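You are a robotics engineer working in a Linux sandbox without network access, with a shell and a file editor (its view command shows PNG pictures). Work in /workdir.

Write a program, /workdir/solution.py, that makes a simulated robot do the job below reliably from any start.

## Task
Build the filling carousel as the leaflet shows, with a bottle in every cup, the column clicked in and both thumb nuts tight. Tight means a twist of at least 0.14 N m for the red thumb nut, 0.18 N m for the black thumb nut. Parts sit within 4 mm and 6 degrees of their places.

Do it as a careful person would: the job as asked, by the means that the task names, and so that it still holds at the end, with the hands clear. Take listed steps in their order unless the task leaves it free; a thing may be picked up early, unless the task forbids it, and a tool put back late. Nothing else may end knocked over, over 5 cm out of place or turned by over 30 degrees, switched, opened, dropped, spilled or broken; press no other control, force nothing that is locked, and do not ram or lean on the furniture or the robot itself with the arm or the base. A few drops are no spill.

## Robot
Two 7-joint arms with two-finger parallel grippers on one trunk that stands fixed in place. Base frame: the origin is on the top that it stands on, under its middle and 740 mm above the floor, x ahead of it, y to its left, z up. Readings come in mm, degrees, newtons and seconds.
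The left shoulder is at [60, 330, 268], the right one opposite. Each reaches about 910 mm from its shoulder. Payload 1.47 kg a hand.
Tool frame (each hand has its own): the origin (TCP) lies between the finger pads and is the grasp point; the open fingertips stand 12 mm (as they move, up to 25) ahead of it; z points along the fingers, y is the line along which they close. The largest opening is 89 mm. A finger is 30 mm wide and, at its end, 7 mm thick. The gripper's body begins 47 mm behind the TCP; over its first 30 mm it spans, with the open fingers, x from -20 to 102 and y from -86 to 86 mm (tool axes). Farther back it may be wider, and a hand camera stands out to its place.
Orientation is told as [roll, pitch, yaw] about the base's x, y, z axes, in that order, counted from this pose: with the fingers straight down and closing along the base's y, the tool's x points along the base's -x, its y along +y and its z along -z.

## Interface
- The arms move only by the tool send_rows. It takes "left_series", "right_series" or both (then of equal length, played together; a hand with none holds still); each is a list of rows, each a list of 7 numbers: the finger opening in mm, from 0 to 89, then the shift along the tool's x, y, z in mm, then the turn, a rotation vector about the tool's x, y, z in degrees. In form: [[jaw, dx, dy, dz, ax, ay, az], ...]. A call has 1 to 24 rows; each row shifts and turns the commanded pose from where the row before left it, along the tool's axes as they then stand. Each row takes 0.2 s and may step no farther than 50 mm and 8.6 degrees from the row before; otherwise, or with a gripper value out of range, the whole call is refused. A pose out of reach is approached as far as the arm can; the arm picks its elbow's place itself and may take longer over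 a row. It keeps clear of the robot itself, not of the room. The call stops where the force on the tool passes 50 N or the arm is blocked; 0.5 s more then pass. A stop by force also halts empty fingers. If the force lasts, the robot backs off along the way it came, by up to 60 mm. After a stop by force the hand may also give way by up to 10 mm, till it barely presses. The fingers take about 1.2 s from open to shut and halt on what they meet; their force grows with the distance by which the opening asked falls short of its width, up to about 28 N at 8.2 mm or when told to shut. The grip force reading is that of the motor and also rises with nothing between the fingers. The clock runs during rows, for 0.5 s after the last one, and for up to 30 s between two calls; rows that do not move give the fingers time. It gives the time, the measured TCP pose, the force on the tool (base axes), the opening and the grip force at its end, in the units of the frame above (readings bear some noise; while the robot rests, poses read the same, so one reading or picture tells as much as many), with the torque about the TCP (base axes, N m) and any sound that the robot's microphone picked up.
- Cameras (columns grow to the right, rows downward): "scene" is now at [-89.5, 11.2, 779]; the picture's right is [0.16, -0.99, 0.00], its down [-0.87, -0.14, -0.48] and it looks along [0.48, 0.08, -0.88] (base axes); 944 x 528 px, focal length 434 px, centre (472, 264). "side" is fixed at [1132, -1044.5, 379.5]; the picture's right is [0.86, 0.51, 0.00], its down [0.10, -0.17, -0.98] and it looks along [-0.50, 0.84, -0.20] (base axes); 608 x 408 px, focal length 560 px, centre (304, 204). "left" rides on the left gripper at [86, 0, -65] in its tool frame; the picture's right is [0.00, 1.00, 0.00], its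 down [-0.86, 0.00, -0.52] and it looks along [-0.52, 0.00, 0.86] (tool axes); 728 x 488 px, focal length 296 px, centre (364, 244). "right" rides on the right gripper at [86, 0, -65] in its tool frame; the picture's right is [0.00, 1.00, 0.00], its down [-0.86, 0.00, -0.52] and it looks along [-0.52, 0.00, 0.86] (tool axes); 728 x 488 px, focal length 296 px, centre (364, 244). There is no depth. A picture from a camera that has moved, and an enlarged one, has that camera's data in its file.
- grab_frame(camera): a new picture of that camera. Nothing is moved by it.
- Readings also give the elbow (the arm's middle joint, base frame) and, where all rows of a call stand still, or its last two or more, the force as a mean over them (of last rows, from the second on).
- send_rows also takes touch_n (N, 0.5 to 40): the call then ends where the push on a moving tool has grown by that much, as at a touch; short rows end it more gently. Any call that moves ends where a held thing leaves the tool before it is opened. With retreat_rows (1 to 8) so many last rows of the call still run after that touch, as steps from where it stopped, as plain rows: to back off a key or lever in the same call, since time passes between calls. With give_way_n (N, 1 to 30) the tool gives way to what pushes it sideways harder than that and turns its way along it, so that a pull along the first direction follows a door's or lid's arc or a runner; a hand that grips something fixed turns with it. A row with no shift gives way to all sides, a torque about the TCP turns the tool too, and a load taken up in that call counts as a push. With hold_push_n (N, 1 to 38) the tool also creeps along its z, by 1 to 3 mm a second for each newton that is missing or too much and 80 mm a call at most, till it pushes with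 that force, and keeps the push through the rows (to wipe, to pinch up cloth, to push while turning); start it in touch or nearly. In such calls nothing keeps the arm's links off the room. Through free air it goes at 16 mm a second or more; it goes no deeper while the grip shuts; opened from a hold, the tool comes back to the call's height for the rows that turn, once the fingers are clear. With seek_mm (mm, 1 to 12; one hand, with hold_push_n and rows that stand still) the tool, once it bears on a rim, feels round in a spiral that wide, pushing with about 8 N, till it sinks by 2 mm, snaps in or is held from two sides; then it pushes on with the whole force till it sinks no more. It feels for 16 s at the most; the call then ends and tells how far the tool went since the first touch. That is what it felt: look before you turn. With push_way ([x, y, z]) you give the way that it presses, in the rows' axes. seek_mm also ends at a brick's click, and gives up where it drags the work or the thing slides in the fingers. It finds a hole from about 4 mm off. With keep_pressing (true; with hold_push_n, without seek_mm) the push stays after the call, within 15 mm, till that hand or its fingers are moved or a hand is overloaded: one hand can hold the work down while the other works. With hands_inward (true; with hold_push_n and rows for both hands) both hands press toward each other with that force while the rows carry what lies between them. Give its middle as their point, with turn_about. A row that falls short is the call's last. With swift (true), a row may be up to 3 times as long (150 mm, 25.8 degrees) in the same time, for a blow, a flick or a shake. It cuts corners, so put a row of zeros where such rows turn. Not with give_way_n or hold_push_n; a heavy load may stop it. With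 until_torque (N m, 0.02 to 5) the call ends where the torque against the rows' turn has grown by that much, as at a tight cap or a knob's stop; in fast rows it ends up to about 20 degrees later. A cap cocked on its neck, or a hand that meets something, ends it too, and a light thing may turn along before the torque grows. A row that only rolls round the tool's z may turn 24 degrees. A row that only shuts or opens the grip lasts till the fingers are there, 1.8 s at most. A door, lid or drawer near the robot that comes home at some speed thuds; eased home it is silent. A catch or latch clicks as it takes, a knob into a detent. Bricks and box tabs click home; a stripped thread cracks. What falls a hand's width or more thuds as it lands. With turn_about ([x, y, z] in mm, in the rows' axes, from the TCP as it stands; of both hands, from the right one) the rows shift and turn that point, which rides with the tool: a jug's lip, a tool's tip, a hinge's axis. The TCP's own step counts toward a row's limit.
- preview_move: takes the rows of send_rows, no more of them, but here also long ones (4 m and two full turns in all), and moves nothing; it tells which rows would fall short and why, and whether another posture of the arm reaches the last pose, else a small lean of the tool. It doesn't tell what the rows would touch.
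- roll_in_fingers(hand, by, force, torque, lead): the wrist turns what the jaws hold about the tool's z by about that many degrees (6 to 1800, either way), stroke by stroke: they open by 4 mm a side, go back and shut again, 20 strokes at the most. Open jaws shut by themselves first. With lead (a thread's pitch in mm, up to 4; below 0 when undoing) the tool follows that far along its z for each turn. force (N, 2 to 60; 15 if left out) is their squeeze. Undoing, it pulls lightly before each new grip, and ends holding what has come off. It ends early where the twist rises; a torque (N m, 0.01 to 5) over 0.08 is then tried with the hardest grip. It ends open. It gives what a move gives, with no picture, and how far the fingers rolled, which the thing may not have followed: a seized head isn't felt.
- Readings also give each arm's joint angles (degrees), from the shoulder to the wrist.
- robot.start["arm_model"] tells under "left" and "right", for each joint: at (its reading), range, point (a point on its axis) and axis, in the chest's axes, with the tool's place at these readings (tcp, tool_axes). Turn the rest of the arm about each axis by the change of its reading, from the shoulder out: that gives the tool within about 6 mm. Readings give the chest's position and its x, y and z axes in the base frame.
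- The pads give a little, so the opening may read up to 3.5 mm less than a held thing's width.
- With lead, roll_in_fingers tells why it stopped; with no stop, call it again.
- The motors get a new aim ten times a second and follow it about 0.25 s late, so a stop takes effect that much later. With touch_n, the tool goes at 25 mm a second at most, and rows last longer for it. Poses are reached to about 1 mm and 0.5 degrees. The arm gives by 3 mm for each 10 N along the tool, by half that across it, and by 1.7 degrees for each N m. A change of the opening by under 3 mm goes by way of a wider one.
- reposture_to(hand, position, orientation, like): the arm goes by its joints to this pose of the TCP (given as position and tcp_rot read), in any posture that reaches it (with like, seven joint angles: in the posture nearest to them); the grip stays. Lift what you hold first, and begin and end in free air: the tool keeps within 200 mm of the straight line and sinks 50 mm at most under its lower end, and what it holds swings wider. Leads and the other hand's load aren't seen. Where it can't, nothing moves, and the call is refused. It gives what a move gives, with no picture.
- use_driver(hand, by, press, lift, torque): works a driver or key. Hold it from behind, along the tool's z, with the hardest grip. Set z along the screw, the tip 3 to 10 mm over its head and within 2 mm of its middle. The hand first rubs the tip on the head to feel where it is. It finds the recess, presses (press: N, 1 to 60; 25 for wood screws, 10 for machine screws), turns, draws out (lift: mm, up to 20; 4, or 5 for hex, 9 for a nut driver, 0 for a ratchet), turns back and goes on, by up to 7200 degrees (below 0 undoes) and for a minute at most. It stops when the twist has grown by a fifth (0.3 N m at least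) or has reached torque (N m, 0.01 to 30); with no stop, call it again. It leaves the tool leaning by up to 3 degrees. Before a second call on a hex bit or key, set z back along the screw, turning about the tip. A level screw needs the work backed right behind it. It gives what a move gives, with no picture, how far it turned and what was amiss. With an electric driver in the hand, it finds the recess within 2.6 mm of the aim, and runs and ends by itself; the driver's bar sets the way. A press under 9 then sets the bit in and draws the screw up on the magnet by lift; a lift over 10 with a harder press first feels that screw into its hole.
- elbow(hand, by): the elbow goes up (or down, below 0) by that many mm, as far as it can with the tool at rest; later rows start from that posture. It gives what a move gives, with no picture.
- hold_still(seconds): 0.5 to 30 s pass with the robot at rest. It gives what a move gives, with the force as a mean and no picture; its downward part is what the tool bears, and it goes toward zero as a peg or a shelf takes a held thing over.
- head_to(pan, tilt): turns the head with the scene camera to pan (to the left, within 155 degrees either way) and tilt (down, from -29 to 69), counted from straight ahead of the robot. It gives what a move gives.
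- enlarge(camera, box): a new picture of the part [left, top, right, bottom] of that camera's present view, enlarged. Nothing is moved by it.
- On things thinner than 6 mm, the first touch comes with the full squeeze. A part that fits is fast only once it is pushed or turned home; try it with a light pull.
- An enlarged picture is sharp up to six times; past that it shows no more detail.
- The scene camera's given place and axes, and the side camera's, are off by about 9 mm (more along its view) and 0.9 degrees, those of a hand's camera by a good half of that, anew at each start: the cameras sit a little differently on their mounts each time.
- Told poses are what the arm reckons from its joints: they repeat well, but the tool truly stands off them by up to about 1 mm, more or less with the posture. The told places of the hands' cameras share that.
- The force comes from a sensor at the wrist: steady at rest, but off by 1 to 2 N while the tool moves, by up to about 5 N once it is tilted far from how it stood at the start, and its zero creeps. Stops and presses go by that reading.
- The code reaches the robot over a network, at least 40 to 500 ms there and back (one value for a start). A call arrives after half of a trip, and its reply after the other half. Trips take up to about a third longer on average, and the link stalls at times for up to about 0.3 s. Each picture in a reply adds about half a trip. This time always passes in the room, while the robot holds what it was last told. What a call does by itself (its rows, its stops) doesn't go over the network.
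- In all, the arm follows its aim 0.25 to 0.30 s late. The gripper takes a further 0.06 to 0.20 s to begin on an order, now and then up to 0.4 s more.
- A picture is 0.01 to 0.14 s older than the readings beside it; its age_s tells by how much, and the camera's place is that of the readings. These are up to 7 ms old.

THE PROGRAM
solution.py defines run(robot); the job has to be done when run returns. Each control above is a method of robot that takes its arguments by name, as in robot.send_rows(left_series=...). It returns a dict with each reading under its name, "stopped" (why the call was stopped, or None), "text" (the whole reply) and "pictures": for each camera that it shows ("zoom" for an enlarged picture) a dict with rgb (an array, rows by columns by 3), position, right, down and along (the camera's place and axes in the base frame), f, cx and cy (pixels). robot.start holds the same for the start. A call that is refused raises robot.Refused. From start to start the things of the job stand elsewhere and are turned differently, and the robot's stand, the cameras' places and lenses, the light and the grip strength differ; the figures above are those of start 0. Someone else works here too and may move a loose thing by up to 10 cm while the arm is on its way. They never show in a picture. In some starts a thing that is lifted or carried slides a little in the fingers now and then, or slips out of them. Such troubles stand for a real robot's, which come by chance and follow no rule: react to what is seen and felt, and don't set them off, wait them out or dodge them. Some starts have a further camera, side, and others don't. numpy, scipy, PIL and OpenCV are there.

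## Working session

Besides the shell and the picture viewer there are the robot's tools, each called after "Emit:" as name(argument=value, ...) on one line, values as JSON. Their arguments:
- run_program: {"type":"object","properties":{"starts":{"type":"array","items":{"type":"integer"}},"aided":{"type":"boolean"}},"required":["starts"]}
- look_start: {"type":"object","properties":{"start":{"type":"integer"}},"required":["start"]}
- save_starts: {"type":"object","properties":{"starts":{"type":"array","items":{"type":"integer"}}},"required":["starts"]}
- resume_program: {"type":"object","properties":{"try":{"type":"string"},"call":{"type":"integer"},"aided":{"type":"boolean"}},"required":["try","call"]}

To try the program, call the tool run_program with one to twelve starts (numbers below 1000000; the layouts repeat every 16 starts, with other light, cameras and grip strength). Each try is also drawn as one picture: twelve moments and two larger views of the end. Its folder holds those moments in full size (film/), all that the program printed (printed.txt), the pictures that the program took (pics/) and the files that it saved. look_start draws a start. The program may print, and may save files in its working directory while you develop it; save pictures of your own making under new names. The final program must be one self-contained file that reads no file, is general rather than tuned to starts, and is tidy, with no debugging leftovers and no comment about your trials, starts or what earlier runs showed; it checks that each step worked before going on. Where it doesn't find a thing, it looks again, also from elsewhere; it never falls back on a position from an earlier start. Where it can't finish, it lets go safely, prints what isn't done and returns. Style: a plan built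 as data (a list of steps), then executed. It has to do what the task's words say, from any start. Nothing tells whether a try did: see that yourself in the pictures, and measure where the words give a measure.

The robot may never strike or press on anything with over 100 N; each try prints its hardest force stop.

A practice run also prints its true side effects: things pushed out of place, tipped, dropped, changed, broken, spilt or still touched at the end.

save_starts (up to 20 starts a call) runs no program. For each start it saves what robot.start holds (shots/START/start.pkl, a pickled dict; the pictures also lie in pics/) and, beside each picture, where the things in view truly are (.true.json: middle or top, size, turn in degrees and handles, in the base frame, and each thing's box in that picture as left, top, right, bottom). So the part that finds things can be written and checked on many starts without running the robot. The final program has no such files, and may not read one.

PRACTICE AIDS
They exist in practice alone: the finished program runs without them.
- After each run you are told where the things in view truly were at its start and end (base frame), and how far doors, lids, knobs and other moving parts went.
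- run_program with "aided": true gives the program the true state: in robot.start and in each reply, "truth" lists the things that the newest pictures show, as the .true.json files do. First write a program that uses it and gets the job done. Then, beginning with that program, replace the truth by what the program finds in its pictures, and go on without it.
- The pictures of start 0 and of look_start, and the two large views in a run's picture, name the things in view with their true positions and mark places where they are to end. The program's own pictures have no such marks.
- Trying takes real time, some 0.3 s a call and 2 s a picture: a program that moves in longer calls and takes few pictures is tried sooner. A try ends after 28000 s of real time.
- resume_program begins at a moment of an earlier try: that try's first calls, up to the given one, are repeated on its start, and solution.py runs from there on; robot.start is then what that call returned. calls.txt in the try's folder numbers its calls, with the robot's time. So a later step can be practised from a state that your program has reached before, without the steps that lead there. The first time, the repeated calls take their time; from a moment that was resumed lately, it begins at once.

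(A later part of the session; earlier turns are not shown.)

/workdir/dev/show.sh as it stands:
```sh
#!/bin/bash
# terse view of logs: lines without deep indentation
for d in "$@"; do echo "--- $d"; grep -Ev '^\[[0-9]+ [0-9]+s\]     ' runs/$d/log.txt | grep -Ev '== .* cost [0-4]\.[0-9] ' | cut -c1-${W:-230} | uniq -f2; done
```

```bash
cd /workdir; cat src/f_hand.py
```

```text
# ---------------------------------------------------------------- moving a hand

WIDE = 89.0
TRAVEL_ROOM = 12.0
LINK_ROOM = 6.0
ELBOW_ROOM = 105.0  # the arm may swing its elbow a little by itself
SWEEP = np.array([1, 1, 1, 1, 0.7, 0.7, 0.4])  # how much room a turn of each joint takes
CAMERA = pose((86, 0, -65), np.array([[0, 1, 0], [-0.8566, 0, -0.516], [-0.516, 0, 0.8566]]).T)


def upright(x, y, z, yaw):
    return tool_pose((x, y, z), (0, 0, yaw))


def by_a_post(T):
    return post_room(T, 40)[0] < 20


def behind_the_leaflet(T):
    return T[0, 3] < 160 and T[2, 3] < 120


def winding_way(start, goal, free, hints):
    """Postures that lead through a tight place, or None: free turns branch out from both ends till they meet,
    first toward the postures of the hints and then at random."""
    trees, tips = ([[start]], [[goal]]), [start[None], goal[None]]

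    def grow(side, aim):
        way = trees[side][np.linalg.norm((tips[side] - aim) * SWEEP, axis=1).argmin()]
        for q in np.linspace(way[-1], aim, int(np.linalg.norm((aim - way[-1]) * SWEEP) / 12) + 2)[1:]:
            if not free(way[-1], q):
                break
            way, tips[side] = [*way, q], np.vstack([tips[side], q])
            trees[side].append(way)
        return way

    chance, aims = np.random.default_rng(len(hints)), [*hints, *hints[::-1]]
    for k in range(1500):
        side = k % 2
        aim = aims[k // 2] if k // 2 < len(aims) else chance.choice(tips[side]) + chance.normal(0, 70, 7) / SWEEP
        branch = grow(side, aim)
        match = grow(1 - side, branch[-1])
        if np.allclose(branch[-1], match[-1]):
            return straightened((branch + match[-2::-1])[::1 - 2 * side], free)
    return None


def straightened(way, free):
    """The way without those postures that can be cut."""
    if len(way) < 3:
        return way
    ahead = next(k for k in range(len(way) - 1, 0, -1) if k == 1 or free(way[0], way[k]))
    return [way[0], *straightened(way[ahead:], free)]


class Hand:
    def __init__(self, robot, side, scene):
        self.robot, self.side, self.scene = robot, side, scene
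        self.sign = 1 if side == "left" else -1
        self.joints = Joints(robot.start, side)
        self.home = upright(400, 470 * self.sign, 300, 90 * self.sign)
        self.other = None
        self.camera = Camera(side)
        self.load = self.hold = self.grip = self.base = None
        self.tried, self.barred, self.trail, self.heard = [], [], [], ""
        self.read(robot.start)
        self.aim, self.jaw = self.at, WIDE

    def read(self, reply):
        self.at = tool_pose(reply[self.side + "_position"], reply[self.side + "_tcp_rot"])
        self.q = np.array(reply[self.side + "_joint angles"], float)
        self.width = float(reply[self.side + "_width"])
        self.force = np.array(reply[self.side + "_force"], float)
        self.moment = np.array(reply[self.side + "_moment"], float)
        self.heard += str(reply.get("heard") or "")
        return reply

    def ask(self, control, **arguments):
        try:
            return getattr(self.robot, control)(**arguments)
        except self.robot.Refused as refusal:
            raise Trouble(f"{control} was refused ({refusal})")

    def call(self, control, **arguments):
        """Runs a control that takes this hand by name and may leave it anywhere."""
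        reply = self.read(self.ask(control, hand=self.side, **arguments))
        self.aim = self.at
        return reply

    def series(self, poses):
        """The rows that take the hand from its aim through these poses."""
        rows = [[self.jaw, *difference(A, B).round(4).tolist()] for A, B in zip([self.aim, *poses], poses)]
        return {self.side + "_series": rows}

    def send(self, poses, **options):
        return self.read(self.ask("send_rows", **self.series(poses), **options))

    def check_reach(self, *goals):
        if "fall short" in self.ask("preview_move", **self.series(goals))["text"]:
            raise Trouble(f"the {self.side} arm would fall short")

    def may_take(self, T, opening):
        """Whether the robot lets its gripper, with this opening, come as near to its posts as this pose is."""
        if not by_a_post(T):
            return True
        if self.jaw != opening:
            self.open(opening)
        return "no clear posture" not in self.ask("preview_move", **self.series([T]))["text"]

    def move(self, *goals, step=45.0, swing=8.4, **options):
        """Goes along straight lines through the goals; gives the last reply."""
        poses, last = [], self.aim
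        for goal in goals:
            poses += [last] * bool(poses) + chain(last, [goal], step, swing)
            last = goal
        for first in range(0, len(poses), 24):
            part = poses[first:first + 24]
            reply = self.send(part, **options)
            off = difference(part[-1], self.at)
            strayed = np.linalg.norm(off[:3]) > 2.5 or np.linalg.norm(off[3:]) > 1.5
            self.aim = self.at if strayed or reply["stopped"] else nudge(part[-1], 0.25 * off)
            self.feel_load()
            if reply["stopped"]:
                break
        return reply

    def feel_load(self):
        """Makes sure that the fingers still hold what they took."""
        if self.load and self.width < self.grip.width - self.grip.give - 4:
            thing, self.load = self.load, None
            thing.pose = self.at @ self.hold
            raise Lost(f"the {thing.kind.name} slipped out of the fingers", thing)

    def go(self, *goals, **how):
        """A move that has to arrive."""
        reply = self.move(*goals, **how)
        if not reply["stopped"] and 2.5 < gap(self.at, goals[-1]) < 15:
            reply = self.move(goals[-1], **how)
        if reply["stopped"] or gap(self.at, goals[-1]) > 4:
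            raise Trouble(f"the {self.side} hand did not get there ({reply['stopped'] or 'out of reach'})")

    def open(self, opening):
        self.jaw = float(np.clip(opening, 0, WIDE))
        return self.send([self.aim])

    def clear_view(self):
        if not self.load and self.jaw < WIDE:
            self.open(WIDE)

    def look(self, box=None):
        """A picture from this hand, or of the part of its view that the box holds."""
        if self.load:
            self.load.pose = self.at @ self.hold
        reply = self.ask("enlarge", camera=self.side, box=box) if box else self.ask("grab_frame", camera=self.side)
        links = link_balls(*self.joints.forward(self.q)[1:])[:3]
        blockers = np.vstack([placed(self.at, finger_balls(self.width)), *links, self.other.body(), HEAD_POST])
        return View(reply["pictures"]["zoom" if box else self.side], self.camera, blockers)

    def box_round(self, at, radius):
        """The part of the picture that holds a ball, or None where that is nearly all of it."""
        whole = self.robot.start["pictures"][self.side]
        size = np.array(whole["rgb"].shape[1::-1])
        x, y, z = apply(inverse(nudge(self.at @ CAMERA, self.camera.mount)), at)
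        if z < 1.2 * radius:
            return None
        half = size / size[1] * max(whole["f"] * radius * (x * x + y * y + z * z) / z ** 3, size[1] / 8)
        if half[1] > 0.42 * size[1]:
            return None
        middle = np.clip(np.array([x, y]) / z * whole["f"] + (whole["cx"], whole["cy"]), half, size - half)
        return [int(round(v)) for v in (*(middle - half), *(middle + half))]

    # ---- room

    def body(self):
        T, points, axes = self.joints.forward(self.q)
        return np.vstack([*link_balls(points, axes), placed(T, hand_balls(round(self.width))[::4])])

    def tool_balls(self, opening):
        """The hand, with what it holds, in the tool's frame."""
        skin = apply(self.hold, self.load.kind.shape.skin) if self.load else np.zeros((0, 3))
        return np.vstack([hand_balls(round(opening)), np.c_[skin, np.zeros(len(skin))]])

    def link_room(self, postures, opening):
        """The room of the links among the things, and of the arm to itself and to the other arm."""
        fixed, tool = np.vstack([self.other.body(), HEAD_POST]), self.tool_balls(opening)
        coarse = np.vstack([tool[tool[:, 3] > 10], tool[tool[:, 3] <= 10][::8]])
        room, moving = 40.0, []
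        for q in postures:
            T, points, axes = self.joints.forward(q)
            post, upper, fore, wrist = link_balls(points, axes)
            hand = placed(T, coarse)
            moving += [upper, fore, wrist, (*points[3], ELBOW_ROOM)]
            room = min(room, apart(np.vstack([upper, fore, wrist, hand]), fixed) - 20, post_room(T, opening)[0] + 10,
                       apart(np.vstack([fore, wrist]), post) - 34, apart(np.vstack([wrist, hand]), upper) - 30)
        return min(room, float(self.scene.room(np.vstack(moving)).min()) - 6)

    def tool_room(self, poses, tool, skip=()):
        """The least room of the hand at each of these poses."""
        return self.scene.room(placed_all(np.array(poses), tool), (self.load, *skip)).reshape(len(poses), -1).min(1)

    def judge(self, ends, opening):
        """A test of whether postures on a way between these two are free; near its ends it may be as tight as there."""
        tool, link_need = self.tool_balls(opening), min(LINK_ROOM, self.link_room(ends[:1], opening) - 2)

        def survey(postures):
            poses = np.array([self.joints.forward(q)[0] for q in postures])
            return poses[:, :3, 3], np.c_[self.tool_room(poses, tool), post_room(poses, opening)]

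        def passes(postures):
            if self.link_room(postures[::-2], opening) < link_need:
                return False
            places, rooms = survey(postures)
            needs = end_rooms - 1.5 + 0.1 * cdist(places, end_places)[..., None]
            return (rooms >= np.minimum(needs.min(1), TRAVEL_ROOM)).all()

        end_places, end_rooms = survey(ends)
        return passes

    # ---- ways

    def arches(self, start, goal):
        """Ways over the things between two poses, lowest first, turning either way round."""
        whole = rotation_vector(goal[:3, :3] @ start[:3, :3].T)
        spins = [0] if abs(whole[2]) < 30 else [0, -360 * np.sign(whole[2])]
        opening = np.array([400, 250 * self.sign, 0])
        lowest = max(start[2, 3], goal[2, 3])
        for detour in (False, True):
            for height in lowest + np.array([0, 30, 60, 100, 150]):
                A, B = raised(start, height - start[2, 3]), raised(goal, height - goal[2, 3])
                for spin in spins:
                    middles = [pose(between(A, B, s)[:3, 3], (turn(Z, spin * s) @ between(A, B, s))[:3, :3]) for s in (1 / 3, 2 / 3)]
                    if detour:
                        middles = [pose((T[:3, 3] + opening + height * Z) / 2, T[:3, :3]) for T in middles]
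                    way = [start, *([] if detour else [A]), *(middles if spin or detour else []), B, goal]
                    yield [T for before, T in zip(way, way[1:]) if np.abs(T - before).max() > 0.01] or [goal]

    def arch(self, goal, opening, then):
        """The first free way of straight lines to the goal after which the arm can go on through then."""
        for way in self.arches(self.at, goal):
            postures = self.joints.trace(self.q, chain(self.at, way, 18, 8))
            if postures and self.can_go_on(postures[-1], then, opening) and self.judge([self.q, postures[-1]], opening)(postures):
                return way
        return None

    def can_go_on(self, q, then, opening):
        if self.link_room([q], opening) < LINK_ROOM:
            return False
        postures = self.joints.trace(q, chain(self.joints.forward(q)[0], then, 40, 8)) if then else [q]
        return bool(postures) and self.link_room(postures, opening) >= LINK_ROOM

    def postures(self, goal, opening, then=()):
        """The postures at the goal from which the arm can go on through then, best first."""
        def cost(q):
            return (-min(self.link_room([q], opening), 25) - 0.5 * min(self.joints.slack(q), 30)
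                    + 0.04 * np.abs(q - self.q).sum() + 0.04 * abs(q[2]))
        return (q for q in sorted(self.joints.postures(goal), key=cost) if self.can_go_on(q, then, opening))

    def stops(self, q):
        """Runs of postures that lead from q out into the open: upward, outward, or to an upright upper arm."""
        T = self.joints.forward(q)[0]
        goals = [*(raised(T, max(height - T[2, 3], 30)) for height in (230, 330)), pose((400, 300 * self.sign, 320), T[:3, :3])]
        lifts = [v for v in (self.joints.solve(goal, q) for goal in goals) if v is not None and self.joints.slack(v) > 3]
        hub = q * (1, 0, 1, 0, 0, 0, 1) + (0, 0, 0, 100, 0, 80, 0)
        return [[], [hub], *[[v] for v in lifts], *[[v, hub] for v in lifts]]

    def swing_way(self, q, opening):
        """Postures through which the joints can turn from where they are to q, or None."""
        passes = self.judge([self.q, q], opening)

        @lru_cache(maxsize=None)
        def free(a, b):
            postures = list(np.linspace(a, b, int(np.abs(np.subtract(a, b)).max() / 4) + 2)[1:])
            return self.joints.slack(postures[-1]) > 3 and passes(postures)

        ways = [[self.q, *a, *b[::-1], q] for a, b in itertools.product(self.stops(self.q), self.stops(q))]
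        ways.sort(key=lambda way: np.abs(np.diff(way, axis=0)).sum() + 30 * len(way))
        way = next((way for way in ways if all(free(tuple(a), tuple(b)) for a, b in zip(way, way[1:]))), None)
        if not way and any(behind_the_leaflet(self.joints.forward(end)[0]) for end in (self.q, q)):
            way = winding_way(self.q, q, lambda a, b: free(tuple(a), tuple(b)), self.trail)
            self.trail = way or self.trail
        return way and way[1:]

    def travel(self, goal, then=(), posture=None):
        """Takes the hand to the goal through free air, in a posture from which it can go on through then."""
        opening = max(self.width, self.jaw)
        if self.tool_room([goal], self.tool_balls(opening))[0] < -2:
            raise Trouble(f"there is no room for the {self.side} hand")
        near = gap(self.at, goal) < 150 and np.linalg.norm(difference(self.at, goal)[3:]) < 100
        way = self.arch(goal, opening, then) if self.load or (near and posture is None) else None
        if way:
            return self.go(*way, step=35 if self.load else 48)
        for q in itertools.chain([] if posture is None else [posture], self.postures(goal, opening, then)):
            way = self.swing_way(q, opening)
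            if way:
                return self.swing(way, goal)
        way = self.arch(goal, opening, then)
        if not way:
            raise Trouble(f"the {self.side} hand has no free way")
        self.go(*way)

    def swing(self, way, goal):
        """Turns the joints through these postures, in pieces short enough to stay on the checked way."""
        pieces = [q for a, b in zip([self.q, *way], way)
                  for q in np.linspace(a, b, int(np.abs((b - a) * SWEEP).max() / 50) + 2)[1:]]
        for q in pieces:
            T = goal if q is pieces[-1] else self.joints.forward(q)[0]
            reply = self.call("reposture_to", position=T[:3, 3].tolist(), orientation=tool_rot(T).tolist(), like=q.tolist())
            self.feel_load()
            if reply["stopped"] or gap(self.at, T) > 5:
                raise Trouble(f"the {self.side} arm did not get there ({reply['stopped'] or 'out of reach'})")
            self.aim = T

    def parked(self):
        return gap(self.at, self.home) < 20

    def park(self):
        if not self.parked():
            self.travel(self.home)
```

```bash
cd /workdir; cat src/b_arm.py; cat dev/t_log.py
```

```text
# ---------------------------------------------------------------- the arms' joints and bodies

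DOWN = np.diag([-1.0, 1.0, -1.0])
CROSS = np.array([np.cross(np.eye(3), axis) for axis in np.eye(3)])


def tool_pose(position, rot):
    return pose(position, Rotation.from_euler("xyz", rot, degrees=True).as_matrix() @ DOWN)


def tool_rot(T):
    return Rotation.from_matrix(T[:3, :3] @ DOWN).as_euler("xyz", degrees=True)


class Joints:
    """Forward and inverse kinematics of one arm, from the model that the robot tells."""

    def __init__(self, start, side):
        model = start["arm_model"][side]
        chest = pose(start["chest position"], np.array(start["chest axes"]).T)
        self.zero = np.array(model["at"], float)
        self.low, self.high = np.array(model["range"], float).T
        self.points = apply(chest, model["point"])
        self.axes = unit(np.array(model["axis"], float) @ chest[:3, :3].T)
        self.tool = tool_pose(start[side + "_position"], start[side + "_tcp_rot"])
        self.cross = self.cross_of(self.axes)

    def forward(self, q):
        """The tool's pose, and a point on each joint's axis with that axis."""
        t = np.radians(q - self.zero)[:, None, None]
        steps = np.tile(np.eye(4), (7, 1, 1))
        steps[:, :3, :3] += np.sin(t) * self.cross + (1 - np.cos(t)) * self.cross @ self.cross
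        steps[:, :3, 3] = self.points - np.einsum("nij,nj->ni", steps[:, :3, :3], self.points)
        for k in range(1, 7):
            steps[k] = steps[k - 1] @ steps[k]
        points = np.einsum("nij,nj->ni", steps[:, :3, :3], self.points) + steps[:, :3, 3]
        return steps[6] @ self.tool, points, np.einsum("nij,nj->ni", steps[:, :3, :3], self.axes)

    def rates(self, T, points, axes):
        return np.vstack([np.einsum("nij,nj->in", self.cross_of(axes), (T[:3, 3] - points) / 300), axes.T])

    def solve(self, goal, q, rounds=30):
        """The joint angles that reach the goal with the least motion from q, or None."""
        q = np.array(q, float)
        for _ in range(rounds):
            T, points, axes = self.forward(q)
            twist = cv2.Rodrigues(goal[:3, :3] @ T[:3, :3].T)[0].ravel()
            error = np.r_[(goal[:3, 3] - T[:3, 3]) / 300, twist]
            if np.abs(error).max() < 1e-3:
                return q
            J = self.rates(T, points, axes)
            step = np.degrees(J.T @ np.linalg.solve(J @ J.T + 1e-3 * np.eye(6), error))
            q += step * min(1, 30 / max(np.abs(step).max(), 1e-9))
        return None

    @staticmethod
    def cross_of(axes):
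        return np.einsum("nk,kij->nij", axes, CROSS)

    def slack(self, q):
        """How far the nearest joint is from its end; the elbow is also kept off the straight, and the hand off the forearm."""
        return float(min((q - self.low).min(), (self.high - q).min(), q[3] - 22, 122 - q[5]))

    def trace(self, q, poses):
        """The postures that the arm takes when it follows these poses from q, or None if it cannot."""
        postures = []
        for T in poses:
            last, q = q, self.solve(T, q, rounds=8)
            if q is None or np.abs(q - last).max() > 35 or self.slack(q) < min(7, self.slack(last) - 0.1):
                return None
            postures.append(q)
        return postures

    def postures(self, goal):
        """Postures that reach the goal, with the elbow swung step by step to either side."""
        toward = goal[:3, 3] - 220 * goal[:3, 2] - self.points[1]
        seed = np.array([self.axes[0][2] * np.degrees(np.arctan2(toward[1], toward[0])), 0, 0, 115, 0, 70, 0])
        seed[6] = self.roll_to(goal, seed)
        middle = self.solve(goal, seed)
        if middle is None:
            return []
        found = [middle]
        for sense in (-1, 1):
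            q, way = middle, sense * np.array([-1, 0, 1, 0, 0, 0, 0])
            for _ in range(8):
                idle = np.linalg.svd(self.rates(*self.forward(q)))[2][-1]
                way = idle * np.sign(idle @ way)
                q = self.solve(goal, q + 20 * way, rounds=6)
                if q is None:
                    break
                found.append(q)
        return [q for q in (wrap(q) * (1, 1, 1, 0, 1, 1, 1) + q * (0, 0, 0, 1, 0, 0, 0) for q in found) if self.slack(q) > 7]

    def roll_to(self, goal, q):
        T, _, axes = self.forward(q)
        return float(np.degrees(np.arctan2(np.cross(T[:3, 0], goal[:3, 0]) @ axes[6], T[:3, 0] @ goal[:3, 0])))


def fingertip(opening):
    """How far the fingertips stand ahead of the TCP; the fingers swing on 55 mm links."""
    return np.sqrt(55.0 ** 2 - (opening / 2 - 8.94) ** 2) - 30.04


def balls(a, b, radius, spacing=None):
    """Rows of (x, y, z, radius) along a line."""
    a, b = np.array([*a, radius], float), np.array([*b, radius], float)
    n = int(np.linalg.norm(b - a) / (spacing or radius * 0.7)) + 1
    return a + (b - a) * (np.arange(n + 1) / n)[:, None]


def finger_balls(opening):
    """Both fingers with their links, in the tool's frame."""
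    y, tip = opening / 2, fingertip(opening)
    rows = [balls((-13.5, y + out, tip - back), (13.5, y + out, tip - back), 1.5, 4)
            for out, back in [(1.5, 1.5), (5.5, 1.5), (1.5, 6), (5.5, 6), (12.5, 10), (12.5, 15)]]
    rows += [balls((-8, y + 7, tip - back), (8, y + 7, tip - back), 7) for back in (14, 21, 28, 35)]
    rows += [balls((x, y + 12, tip - 42), (x, y + 27, tip - 60), 12) for x in (-5, 5)]
    rows += [balls((x, y + 27, tip - 62), (x, 45, -92), 14) for x in (-5, 5)]
    rows += [balls((x, y + 11, tip - 46), (x, 20, -76), 9) for x in (-8, 8)]
    one = np.vstack(rows)
    return np.vstack([one, one * (1, -1, 1, 1)])


BODY_BALLS = np.vstack([balls((0, -22, -78), (0, 22, -78), 22), balls((0, -18, -108), (0, 18, -108), 40),
                        balls((0, 0, -125), (0, 0, -160), 44), balls((35, 0, -125), (88, 0, -88), 13),
                        *[balls((22, y, -62), (70, y, -66), 16, 16) for y in (-10, 10)],
                        balls((90, -6, -72), (90, 6, -72), 21), balls((-46, -6, -108), (-46, 6, -108), 30)])


@lru_cache(maxsize=None)
def hand_balls(opening):
    return np.vstack([finger_balls(opening), BODY_BALLS])


def placed(T, rows):
    return np.c_[apply(T, rows[:, :3]), rows[:, 3]]


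def placed_all(poses, rows):
    points = np.einsum("nij,kj->nki", poses[:, :3, :3], rows[:, :3]) + poses[:, None, :3, 3]
    return np.c_[points.reshape(-1, 3), np.tile(rows[:, 3], len(poses))]


def post_room(poses, opening):
    """For each tool pose, how far the gripper is outside the berth that the robot gives the posts of its arms."""
    y = opening / 2
    half = np.array([(-2, 1.2 * y, 27.5, 23), (-1.5, 52 + 0.14 * y, -37, 24), (0, 0, -97, 74), (83, 0, -51, 20), (1, 59 + y / 2, -53, 20)])
    hand = placed_all(np.reshape(poses, (-1, 4, 4)), np.vstack([half, half * (1, -1, 1, 1)]))
    posts = np.array([(60, side, z, radius) for side in (-330, 330) for z, radius in ((60, 65.5), (125, 61.5), (190, 60))])
    return (cdist(hand[:, :3], posts[:, :3]) - hand[:, 3:] - posts[:, 3]).reshape(-1, 60).min(1)


def link_balls(points, axes):
    """The arm as four groups of balls: the post from its foot up, the upper arm, the forearm and the wrist."""
    shoulder, top, elbow, wrist, flange = points[[1, 2, 3, 4, 6]]
    up, along = unit(top - shoulder), axes[4] * np.sign(axes[4] @ (wrist - elbow))
    bend = wrist - along * ((wrist - elbow) @ along)
    above = flange + axes[6] * ((wrist - flange) @ axes[6])
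    lobe = shoulder - 68 * np.sign(shoulder[1]) * axes[1]
    post = [(*shoulder[:2], -10, 64), balls((*shoulder[:2], 32), shoulder, 54)]
    upper = [balls(shoulder, lobe, 52), balls(lobe, lobe + 110 * up, 46), balls(shoulder + 125 * up, top - 30 * up, 54),
             balls(elbow - 38 * axes[3], elbow + 38 * axes[3], 56)]
    fore = [balls(bend + 50 * along, wrist - 60 * along, 52)]
    end = [balls(wrist - 25 * axes[5], wrist + 25 * axes[5], 50), balls(above, flange, 48)]
    return [np.vstack(group) for group in (post, upper, fore, end)]


def apart(a, b):
    """The least room between two sets of balls."""
    return float((cdist(a[:, :3], b[:, :3]) - a[:, 3:] - b[:, 3]).min())


# ======== dev logging (not part of the solution)
import pickle as _pk, time as _tm, builtins as _bi, os as _os
_LOG = open('log.txt', 'w', buffering=1); _N = [0, 0.0]
np.set_printoptions(precision=1, suppress=True, linewidth=200)
def print(*a): _bi.print(f'[{_N[0]} {_N[1]:.0f}s]', *a, file=_LOG)
class _Robot:
    def __init__(s, r): s.r = r; s.start = r.start; s.Refused = r.Refused; s.truth = r.start.get('truth')
    def __getattr__(s, name):
        f = getattr(s.r, name)
        def g(**k):
            try: rep = f(**k)
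            except s.Refused as e:
                print('REFUSED', name, e); raise
            _N[0] += 1; _N[1] = rep.get('time_s', _N[1])
            if rep.get('truth'): s.truth = rep['truth']
            h = k.get('hand') or ('left' if 'left_series' in k else 'right')
            opt = ' '.join(f'{a[:5]}={b if not isinstance(b,float) else round(b,2)}' for a, b in k.items() if a in ('touch_n', 'hold_push_n', 'torque', 'until_torque'))
            words = [l for l in rep.get('text', '').split('\n') if l and not any(l.startswith(w) for w in ('left_', 'right_', 'time_s', 'chest', 'head pan', 'truth', 'left joints', 'right joints'))]
            words = ' / '.join(words).replace('the force on the tool changed by as much as was asked', 'TOUCH').replace("; the commanded pose now lies on the row's line, as far along as the tool got", '').replace('; the commanded pose is now the measured one', '').replace('stopped in row', 'row').replace(' tool went since the first touch', '')
            if name == 'reposture_to' and np.abs(np.array(rep[h + '_joint angles']) - k['like']).max() > 4: print('  SWERVE', h, np.array(k['like']).round(), np.array(rep[h + '_joint angles']).round())
            if 'short' in words: print('  SHORT', name, words[:300])
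            elif name in ('send_rows', 'roll_in_fingers', 'reposture_to', 'hold_still') and (opt or rep['stopped'] or 'heard' in words):
                print('  ' if 'heard' in words or rep['stopped'] and 'TOUCH' not in words else '    ', name[:4], h[0], opt, '|', words[:300], '| F', np.array(rep[h + '_force']), 'w', rep[h + '_width'], 'at', np.array(rep[h + '_position']))
            return rep
        return g
def _wrap(name, before=None, after=None):
    f = globals()[name]
    def g(*a, **k):
        st = before(*a, **k) if before else None; t0 = _tm.process_time()
        r = f(*a, **k)
        if after: after(st, r, _tm.process_time() - t0, *a, **k)
        return r
    globals()[name] = g
_S = {}
_look = Hand.look
def _look2(self, box=None):
    v = _look(self, box); v.n = _N[0]; _S['view'] = v; _S['hands'] = (self, self.other) if self.sign > 0 else (self.other, self)
    _os.makedirs('views', exist_ok=True)
    cv2.imwrite(f'views/{_N[0]}.png', v.rgb[..., ::-1], [cv2.IMWRITE_PNG_COMPRESSION, 1])
    _pk.dump(dict(side=self.side, told=v.told, f=v.f, centre=v.centre, blockers=v.blockers, mount=self.camera.mount, white=self.camera.white, at=self.at, width=self.width, q=self.q,
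                  things=_things(self.scene), load=self.scene.things.index(self.load) if self.load else None, truth=self.robot.truth), open(f'views/{_N[0]}.pkl', 'wb'))
    return v
Hand.look = _look2
def _things(scene): return [(TRAYS.index(t.kind) if t.kind in TRAYS else t.kind.name, t.pose, t.built) for t in scene.things]
def _err(thing):
    tr = _S['hands'][0].robot.truth
    if not tr: return ''
    tr = tr['things'] if isinstance(tr, dict) else tr
    key = thing.kind.name.replace('funnel arm', 'l arm').replace('funnel', 'r funnel')
    c = [np.array(t['centre']) - thing.middle for t in tr if key in t['name']]
    return 'err ' + str(min(c, key=np.linalg.norm)) if c else ''
def _d(A, B, kind):
    return np.r_[apply(B, kind.shape.middle) - apply(A, kind.shape.middle), rotation_vector(B[:3, :3] @ A[:3, :3].T)]
_wrap('survey', None, lambda st, r, t, scene, hands: print('survey', f'{t:.0f}cpu', [k.name for k in PARTS if len(scene.all(k)) < k.count], [h.camera.mount for h in hands]))
_wrap('choose_grasp', None, lambda st, g, t, hand, thing, *a, **k: print('==', thing.kind.name, thing.middle.round(), f't{angle(thing.pose[:3,2],Z):.0f}', hand.side, g and f'cost {g.cost:.1f} w{g.grip.width} slant {angle((thing.pose@g.tool)[:3,2],-Z):.0f} tip {apply(g.tool,fingertip(g.grip.width)*Z)}', f'{t:.0f}cpu'))
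_wrap('track', lambda scene, thing, views: thing.pose, lambda st, r, t, scene, thing, views: print('     track', _d(st, thing.pose, thing.kind), '%.2f %.2f' % likeness(views[-1:], thing.kind, thing.pose, scene.hider(thing))))
_wrap('check_hold', lambda hand, *a: hand.hold, lambda st, r, t, hand, *a: print('     hold' if r < 1.5 else ' SLID', hand.load.kind.name, _d(st, hand.hold, hand.load.kind), 'w', hand.width, _err(hand.load), 'g', -hand.at[2, :3], '%.2f %.2f' % likeness([_S['view']], hand.load.kind, hand.load.pose, hand.scene.hider(hand.load))))
_wrap('check_base', lambda hand, onto: (hand.scene.one(BASE).pose, onto.pose), lambda st, r, t, hand, onto: print('     base', _d(st[0], hand.scene.one(BASE).pose, BASE)[[0, 1, 5]], 'onto', _d(st[1], onto.pose, onto.kind)))
_wrap('sink', None, lambda st, r, t, hand, T: print('     sink', round(r, 1)))
_wrap('seek', lambda hand, push: hand.at, lambda st, r, t, hand, push: None)
_wrap('tighten', None, lambda st, r, t, hand, twist: print('   tighten', r, _S.pop('mz', None)))
_mv = Hand.move
def _mv2(self, *a, **k):
    r = _mv(self, *a, **k)
    if self.jaw == 0 and not self.load: _S.setdefault('mz', []).append(float(self.moment[2]))
    return r
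Hand.move = _mv2
def _seat(st, r, t, scene, thing, views):
    hid = scene.hider(thing); T = fit(views, thing.kind.shape, thing.pose, (0.5, 0.5, 0.25, 0.7, 0.7, 2), hid, (4, 2, 1, 0.6))
    print('     sits' if r else ' DOUBT', thing.kind.name, _d(thing.pose, T, thing.kind), '%.2f %.2f' % likeness(views, thing.kind, T, hid), _err(thing))
_wrap('sits', None, _seat)
_wrap('find_base_again', lambda scene, hand: scene.one(BASE).pose, lambda st, r, t, scene, hand: print('base again', _d(st, scene.one(BASE).pose, BASE)))
_wrap('take_stock', lambda scene, *a: {t: t.pose for t in scene.things}, lambda st, r, t, scene, *a: print('stock', f'{t:.0f}cpu', 'gone', [x.kind.name for x in st if x not in scene.things], 'new', [(x.kind.name, x.middle.round().tolist(), round(angle(x.pose[:3, 2], Z))) for x in scene.things if x not in st], 'missing', [k.name for k in PARTS if len(scene.all(k)) < k.count]))
_wrap('put_down', lambda hand, *a: hand.load, lambda st, r, t, *a: print('put down', st.middle.round(), round(angle(st.pose[:3, 2], Z))))
_wrap('winding_way', None, lambda st, r, t, *a: print('   winding', r and len(r), f'{t:.0f}cpu'))
_sd = Hand.send
def _sd2(self, poses, **k):
    qs = None if k else self.joints.trace(self.q, poses)
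    r = _sd(self, poses, **k)
    if qs and not r['stopped'] and np.abs(qs[-1] - self.q).max() > 6: print('  DRIFT', self.side, qs[-1].round(), self.q.round())
    return r
Hand.send = _sd2
_run = run
def run(robot):
    t0 = _tm.time()
    try: _run(_Robot(robot))
    except Exception:
        import traceback; print(traceback.format_exc()); _bi.print('CRASH', traceback.format_exc()[-300:])
    import resource
    print('END', _N)
    _bi.print('calls', _N[0], 'sim', round(_N[1]), 'cpu', round(_tm.process_time()), 'real', round(_tm.time() - t0), 'MB', resource.getrusage(0).ru_maxrss // 1000)
```

Emit:
run_program(starts=[210,212,215,223])

```text
start 210: the program ran to its end; ended at 1022 s after 507 calls; force stops 0; side effects: none; picture: runs/044_start210/film.png
truly, at the start (base frame, mm): carousel base middle [416.0, 29.0, 30.0], turned 97.0 degrees; thrust ring middle [376.0, -328.0, 16.0], turned 90.0 degrees; turntable middle [552.0, -321.0, 27.0], turned -81.0 degrees; index pin middle [594.0, -101.0, 22.0], turned -169.0 degrees; ruled bottle middle [362.0, 223.0, 44.0], turned -11.0 degrees; ruled bottle middle [602.0, 171.0, 40.0], turned 119.0 degrees; ruled bottle middle [339.0, 379.0, 44.0], turned 154.0 degrees; ruled bottle middle [393.0, 462.0, 40.0], turned -136.0 degrees; ruled bottle middle [203.0, 481.0, 40.0], turned -172.0 degrees; ruled bottle middle [218.0, 304.0, 40.0], turned -95.0 degrees; spacer tube middle [587.0, -45.0, 35.0], turned -169.0 degrees; funnel arm middle [556.0, 79.0, 15.0], turned -92.0 degrees; collar funnel middle [440.0, 188.0, 21.0], turned 144.0 degrees; strainer middle [557.0, 380.0, 14.0], turned -11.0 degrees; dust lid middle [482.0, 404.0, 17.0], turned 30.0 degrees; square column middle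 [307.0, -248.0, 22.0], turned 118.0 degrees
truly, at the end (base frame, mm): carousel base middle [416.0, 28.0, 30.0], turned 97.0 degrees; thrust ring middle [419.0, -4.0, 17.0], turned 89.0 degrees; turntable middle [419.0, -4.0, 34.0], turned -82.0 degrees; index pin middle [492.0, 5.0, 26.0], turned -127.0 degrees; ruled bottle middle [378.0, -36.0, 63.0], turned -1.0 degrees; ruled bottle middle [413.0, 47.0, 63.0], turned 127.0 degrees; ruled bottle middle [426.0, -55.0, 63.0], turned 172.0 degrees; ruled bottle middle [372.0, 16.0, 63.0], turned -150.0 degrees; ruled bottle middle [461.0, 28.0, 63.0], turned -155.0 degrees; ruled bottle middle [468.0, -24.0, 63.0], turned -76.0 degrees; spacer tube middle [406.0, 110.0, 85.0], turned -173.0 degrees; funnel arm middle [409.0, 80.0, 135.0], turned 97.0 degrees; collar funnel middle [414.0, 48.0, 135.0], turned -63.0 degrees; strainer middle [413.0, 49.0, 167.0], turned -17.0 degrees; dust lid middle [412.0, 48.0, 183.0], turned 31.0 degrees; square column middle [406.0, 111.0, 87.0], turned 7.0 degrees
calls 507 sim 1022 cpu 138 real 1020 MB 704

start 212: the program ran to its end; ended at 1029 s after 492 calls; force stops 0; side effects: none; picture: runs/044_start212/film.png
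truly, at the start (base frame, mm): carousel base middle [415.0, 38.0, 30.0], turned 90.0 degrees; thrust ring middle [390.0, -336.0, 16.0], turned 88.0 degrees; turntable middle [546.0, -295.0, 27.0], turned 156.0 degrees; index pin middle [574.0, -45.0, 22.0], turned 66.0 degrees; ruled bottle middle [212.0, 361.0, 40.0], turned -86.0 degrees; ruled bottle middle [207.0, 429.0, 40.0], turned 134.0 degrees; ruled bottle middle [286.0, 328.0, 44.0], turned -77.0 degrees; ruled bottle middle [464.0, 390.0, 44.0], turned 29.0 degrees; ruled bottle middle [627.0, 357.0, 40.0], turned 42.0 degrees; ruled bottle middle [376.0, 525.0, 40.0], turned 122.0 degrees; spacer tube middle [294.0, 35.0, 35.0], turned -130.0 degrees; funnel arm middle [562.0, 113.0, 15.0], turned -43.0 degrees; collar funnel middle [541.0, 248.0, 33.0], turned 105.0 degrees; strainer middle [574.0, 18.0, 9.0], turned -14.0 degrees; dust lid middle [473.0, 500.0, 13.0], turned 3.0 degrees; square column middle [322.0, -254.0, 22.0], turned -76.0 degrees
truly, at the end (base frame, mm): carousel base middle [415.0, 38.0, 30.0], turned 90.0 degrees; thrust ring middle [415.0, 5.0, 17.0], turned 101.0 degrees; turntable middle [415.0, 6.0, 34.0], turned 151.0 degrees; index pin middle [488.0, 6.0, 26.0], turned 44.0 degrees; ruled bottle middle [460.0, -21.0, 63.0], turned -83.0 degrees; ruled bottle middle [459.0, 32.0, 63.0], turned 168.0 degrees; ruled bottle middle [415.0, -47.0, 63.0], turned -61.0 degrees; ruled bottle middle [370.0, 31.0, 63.0], turned 38.0 degrees; ruled bottle middle [414.0, 57.0, 63.0], turned 35.0 degrees; ruled bottle middle [370.0, -21.0, 63.0], turned 117.0 degrees; spacer tube middle [415.0, 120.0, 85.0], turned -90.0 degrees; funnel arm middle [415.0, 89.0, 135.0], turned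 90.0 degrees; collar funnel middle [415.0, 59.0, 135.0], turned 96.0 degrees; strainer middle [414.0, 59.0, 167.0], turned -15.0 degrees; dust lid middle [415.0, 59.0, 183.0], turned 4.0 degrees; square column middle [415.0, 121.0, 87.0], turned 0.0 degrees
calls 492 sim 1029 cpu 82 real 994 MB 663

start 215: the program ran to its end; ended at 1054 s after 578 calls; force stops 0; side effects: none; picture: runs/044_start215/film.png
truly, at the start (base frame, mm): carousel base middle [392.0, 52.0, 30.0], turned 90.0 degrees; thrust ring middle [370.0, -327.0, 16.0], turned 90.0 degrees; turntable middle [524.0, -286.0, 27.0], turned -18.0 degrees; index pin middle [369.0, -104.0, 22.0], turned -58.0 degrees; ruled bottle middle [188.0, 402.0, 40.0], turned 154.0 degrees; ruled bottle middle [537.0, 402.0, 44.0], turned -69.0 degrees; ruled bottle middle [436.0, 306.0, 44.0], turned -158.0 degrees; ruled bottle middle [490.0, 485.0, 40.0], turned -22.0 degrees; ruled bottle middle [613.0, 352.0, 40.0], turned 83.0 degrees; ruled bottle middle [406.0, 243.0, 44.0], turned 17.0 degrees; spacer tube middle [339.0, -255.0, 39.0], turned -94.0 degrees; funnel arm middle [574.0, 5.0, 15.0], turned 84.0 degrees; collar funnel middle [336.0, 523.0, 29.0], turned -99.0 degrees; strainer middle [235.0, 314.0, 9.0], turned 148.0 degrees; dust lid middle [554.0, 239.0, 17.0], turned 167.0 degrees; square column middle [300.0, -247.0, 22.0], turned -48.0 degrees
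truly, at the end (base frame, mm): carousel base middle [392.0, 53.0, 30.0], turned 90.0 degrees; thrust ring middle [392.0, 21.0, 17.0], turned 88.0 degrees; turntable middle [392.0, 20.0, 34.0], turned -90.0 degrees; index pin middle [465.0, 20.0, 26.0], turned -95.0 degrees; ruled bottle middle [437.0, 47.0, 63.0], turned 160.0 degrees; ruled bottle middle [347.0, 46.0, 63.0], turned -98.0 degrees; ruled bottle middle [392.0, -32.0, 63.0], turned -158.0 degrees; ruled bottle middle [347.0, -5.0, 63.0], turned -4.0 degrees; ruled bottle middle [393.0, 72.0, 63.0], turned 79.0 degrees; ruled bottle middle [437.0, -6.0, 63.0], turned -6.0 degrees; spacer tube middle [392.0, 136.0, 85.0], turned -90.0 degrees; funnel arm middle [392.0, 104.0, 135.0], turned 90.0 degrees; collar funnel middle [392.0, 72.0, 135.0], turned -98.0 degrees; strainer middle [392.0, 73.0, 167.0], turned 154.0 degrees; dust lid middle [392.0, 73.0, 183.0], turned 168.0 degrees; square column middle [392.0, 136.0, 87.0], turned 90.0 degrees
calls 578 sim 1054 cpu 115 real 1037 MB 666

start 223: the program ran to its end; ended at 1093 s after 542 calls; force stops 0; side effects: none; picture: runs/044_start223/film.png
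truly, at the start (base frame, mm): carousel base middle [388.0, 53.0, 30.0], turned 89.0 degrees; thrust ring middle [370.0, -327.0, 16.0], turned 90.0 degrees; turntable middle [533.0, -290.0, 27.0], turned 30.0 degrees; index pin middle [506.0, -29.0, 22.0], turned -180.0 degrees; ruled bottle middle [500.0, 226.0, 44.0], turned 11.0 degrees; ruled bottle middle [426.0, 504.0, 40.0], turned -8.0 degrees; ruled bottle middle [501.0, 339.0, 44.0], turned -22.0 degrees; ruled bottle middle [398.0, 336.0, 44.0], turned 122.0 degrees; ruled bottle middle [210.0, 510.0, 40.0], turned -54.0 degrees; ruled bottle middle [419.0, 228.0, 44.0], turned -60.0 degrees; spacer tube middle [111.0, -217.0, 35.0], turned -82.0 degrees; funnel arm middle [553.0, -12.0, 15.0], turned 82.0 degrees; collar funnel middle [536.0, 142.0, 29.0], turned 109.0 degrees; strainer middle [616.0, 260.0, 9.0], turned -178.0 degrees; dust lid middle [437.0, 405.0, 17.0], turned 90.0 degrees; square column middle [300.0, -247.0, 22.0], turned -73.0 degrees
truly, at the end (base frame, mm): carousel base middle [388.0, 53.0, 30.0], turned 89.0 degrees; thrust ring middle [387.0, 22.0, 17.0], turned 98.0 degrees; turntable middle [387.0, 21.0, 34.0], turned 28.0 degrees; index pin middle [460.0, 19.0, 26.0], turned 102.0 degrees; ruled bottle middle [343.0, 48.0, 63.0], turned 21.0 degrees; ruled bottle middle [342.0, -4.0, 63.0], turned -23.0 degrees; ruled bottle middle [389.0, 73.0, 63.0], turned -27.0 degrees; ruled bottle middle [431.0, -7.0, 63.0], turned 127.0 degrees; ruled bottle middle [433.0, 46.0, 63.0], turned -35.0 degrees; ruled bottle middle [385.0, -31.0, 63.0], turned -36.0 degrees; spacer tube middle [389.0, 137.0, 85.0], turned -91.0 degrees; funnel arm middle [389.0, 105.0, 135.0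], turned 89.0 degrees; collar funnel middle [389.0, 73.0, 135.0], turned 105.0 degrees; strainer middle [389.0, 73.0, 167.0], turned 176.0 degrees; dust lid middle [388.0, 73.0, 183.0], turned 90.0 degrees; square column middle [390.0, 136.0, 87.0], turned -1.0 degrees
calls 542 sim 1093 cpu 126 real 1098 MB 662
```

```bash
cd /workdir; for r in runs/044*; do W=220 dev/show.sh $(basename $r) | grep -v "SHORT\|SWERVE\|winding\|cost [0-5]\." | head -40; done
```

```text
--- 044_start210
[56 85s] survey 68cpu [] [array([-0.1, -5.9, 11.2, -0.3,  0.1,  0.1]), array([ 2. , -0.2,  3.5, -0. ,  0.2,  0. ])]
[132 363s]    roll r torqu=0.17 | fingers rolled: 363.0 / strokes: 5 / stopped: the twist at the wrist rose to the torque asked for | F [ 0.6  0.2 -1.1] w 41.6 at [419.6  -2.8  79. ]
[136 368s]    tighten True [0.25, 0.1]
[276 532s] == bottle [203. 481.  41.] t0 left cost 6.0 w19.2 slant 30 tip [-4.  -0.5 70. ] 21cpu
[302 585s] == column [ 306. -247.   22.] t90 right cost 9.6 w16 slant 45 tip [ 4.  -0.  62.5] 1cpu
[324 619s]    send r touch=6 | heard: snap / row 1 (right hand): TOUCH | F [ 2.2  1.3 -2.3] w 16.0 at [394.5 109.3  94.7]
[334 630s] spacer tube: the right hand did not get there (out of reach)
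[411 877s]    roll r torqu=0.22 | fingers rolled: 489.0 / strokes: 5 / stopped: the twist at the wrist rose to the torque asked for | F [ 0.5 -0.1 -1.1] w 42.0 at [406.6 110.4 179.3]
[415 882s]    tighten True [0.39, 0.31]
[421 891s] == funnel [439. 188.  21.] t78 left None 1cpu
[421 891s] == funnel [439. 188.  21.] t78 right None 1cpu
[421 891s] == funnel [439. 188.  21.] t78 left cost 18.7 w51.3 slant 23 tip [ 7.1 -3.6 35.5] 5cpu
[433 915s] funnel: the left hand has no free way
[507 1022s] The carousel is built.
[507 1022s] END [507, 1022.2]
--- 044_start212
[56 93s] survey 34cpu [] [array([-0.2,  1.3,  1.1, -0.3, -0.1, -0. ]), array([-2.3,  2.8, -5.1,  0.1,  0.4,  0.3])]
[127 360s]    roll r torqu=0.17 | fingers rolled: 418.0 / strokes: 5 / stopped: the twist at the wrist rose to the torque asked for | F [-0.5  0.   0.5] w 41.6 at [414.9   6.1  78.7]
[131 365s]    tighten True [0.24, 0.02]
[171 419s]   DRIFT left [ 64.   0. -26. 128.   0.  51. -52.] [ 57.   1. -20. 128.  -0.  51. -52.]
[276 544s] == bottle [207. 427.  40.] t0 left cost 6.1 w19.2 slant 30 tip [-3.1  2.5 70. ] 6cpu
[302 585s] == column [ 322. -254.   22.] t90 right cost 9.6 w16 slant 45 tip [ 4.   0.  62.5] 0cpu
[325 625s]    send r hold_=10 | the right: [2.3, -0.9, -29.8] / heard: snap / row 6 (right hand): it sank and bears again, or is held from two sides | F [-0.3  0.2  0.6] w 16.0 at [403.8 120.8  94. ]
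[381 704s] == black thumb nut [ 251. -269.    8.] t0 right None 2cpu
[405 894s]    roll l torqu=0.22 | fingers rolled: 453.0 / strokes: 5 / stopped: the twist at the wrist rose to the torque asked for | F [ 0.3  0.3 -0.2] w 41.6 at [413.8 120.2 178. ]
[409 899s]    tighten True [0.36, 0.17]
[492 1029s] The carousel is built.
[492 1029s] END [492, 1029.0]
--- 044_start215
[56 82s] survey 34cpu [] [array([ 1.5, -2.9, -4.3,  0.1, -0.2, -0.2]), array([ 3.4, -3.3,  0. , -0.3, -0.3, -0.4])]
[72 130s]  SLID thrust ring [ 0.4  0.4  2.  -0.1 -0.8  0. ] w 39.3  g [-0.  0.  1.] 0.85 0.80
[94 153s]  SLID turntable [ 0.2  0.8  4.3  0.  -0.3  3.4] w 30.0  g [ 0. -0.  1.] 0.78 0.78
[94 153s] turntable: the turntable has slid in the fingers
[106 175s] == red thumb nut [ 156. -264.    9.] t0 right None 0cpu
[108 179s] == red thumb nut [ 156. -264.    9.] t0 left None 0cpu
[131 204s] == red thumb nut [ 156. -264.    9.] t0 right cost 8.4 w27.3 slant 25 tip [-7.3 -3.4 10. ] 20cpu
[152 232s] put down [ 413. -215.   12.] 0
[174 409s]    roll r torqu=0.17 | fingers rolled: 440.0 / strokes: 5 / stopped: the twist at the wrist rose to the torque asked for | F [-0.4 -0.4 -0.1] w 41.7 at [392.2  20.1  79.9]
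[178 413s]    tighten True [0.2, 0.02]
[319 563s] == bottle [188. 405.  40.] t0 left cost 6.1 w19.2 slant 30 tip [-4.  -0.1 70. ] 4cpu
[346 597s] == column [ 299. -245.   22.] t90 right cost 10.2 w16 slant 30 tip [  4.   -0.  117.5] 2cpu
[360 616s]  SLID column [-0.8 -0.1  2.4 -0.   0.9 -0. ] w 15.9  g [-0.9 -0.   0.5] 0.77 0.64
[365 621s]    send r touch=6 | heard: snap / row 1 (right hand): TOUCH | F [ 1.1 -0.9 -4.2] w 15.9 at [392.2 117.5 146.7]
[418 683s] == black thumb nut [ 218. -230.    9.] t0 right None 0cpu
[431 696s]    send l  | row 3 (left hand): the held thing left the tool | F [ 1.7 -0.2  1.5] w 0.0 at [ 221.  -231.5  104.7]
[431 696s] black thumb nut: the black thumb nut slipped out of the fingers
[457 725s] stock 1cpu gone [] new [('black thumb nut', [223.0, -235.0, 8.0], 0)] missing []
[457 725s] == black thumb nut [ 223. -235.    8.] t0 right None 1cpu
[485 922s]    roll l torqu=0.22 | fingers rolled: 534.0 / strokes: 6 / stopped: the twist at the wrist rose to the torque asked for | F [ 1.1 -0.2 -0.4] w 41.7 at [391.9 136.5 177.3]
[489 926s]    tighten True [0.27, 0.01]
[513 962s]    send l hold_=10 | the left: [-0.8, 0.5, -11.1] / row 6 (left hand): it sank and bears again, or is held from two sides | F [ 1.  -0.2  0.8] w 50.7 at [391.7  74.8 173.4]
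[578 1054s] The carousel is built.
[578 1054s] END [578, 1053.7]
--- 044_start223
[55 80s] survey 34cpu [] [array([-0.6,  2.9, -3.3,  0.2,  0.2,  0.2]), array([ 7. ,  3.1, -4.8, -0.2,  0.6, -0.2])]
[127 348s]    roll r torqu=0.17 | fingers rolled: 413.0 / strokes: 5 / stopped: the twist at the wrist rose to the torque asked for | F [0.2 0.3 0.5] w 41.4 at [386.6  21.2  77.8]
[131 353s]    tighten True [0.34, 0.26]
[270 519s] == bottle [211. 511.  40.] t0 left cost 6.2 w19.2 slant 30 tip [-3.8  1.3 70. ] 31cpu
[294 580s] == column [ 300. -245.   23.] t90 right cost 9.6 w16 slant 45 tip [ 4.  -0.  62.5] 1cpu
[311 609s]  SLID column [ 2.9 -0.8 -2.3  0.1  1.2 -0.2] w 16.0  g [ 0.7 -0.   0.7] 0.65 0.64
[311 609s] column: the column has slid in the fingers
[320 631s]    send r hold_=10 | the right: [-4.0, -1.0, -29.8] / heard: snap / row 6 (right hand): it sank and bears again, or is held from two sides | F [0.3 0.1 0.3] w 16.0 at [377.6 135.9  96.3]
[324 635s] == spacer tube [ 112. -214.   36.] t0 right None 0cpu
[326 639s] == spacer tube [ 112. -214.   36.] t0 left None 0cpu
[334 654s] == spacer tube [ 112. -214.   36.] t0 right cost 13.0 w32.2 slant 30 tip [ 0.  -0.  42.5] 15cpu
[359 692s] put down [ 423. -180.   39.] 0
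[415 762s] black thumb nut: the black thumb nut is not where it was
[431 785s] stock 1cpu gone [] new [('black thumb nut', [436.0, -178.0, 12.0], 0)] missing []
[454 974s]    roll r torqu=0.22 | fingers rolled: 543.0 / strokes: 6 / stopped: the twist at the wrist rose to the torque asked for | F [0.3 0.4 0.4] w 41.4 at [389.  135.8 177. ]
[458 979s]    tighten True [0.26, 0.11]
[542 1093s] The carousel is built.
[542 1093s] END [542, 1093.4]
```

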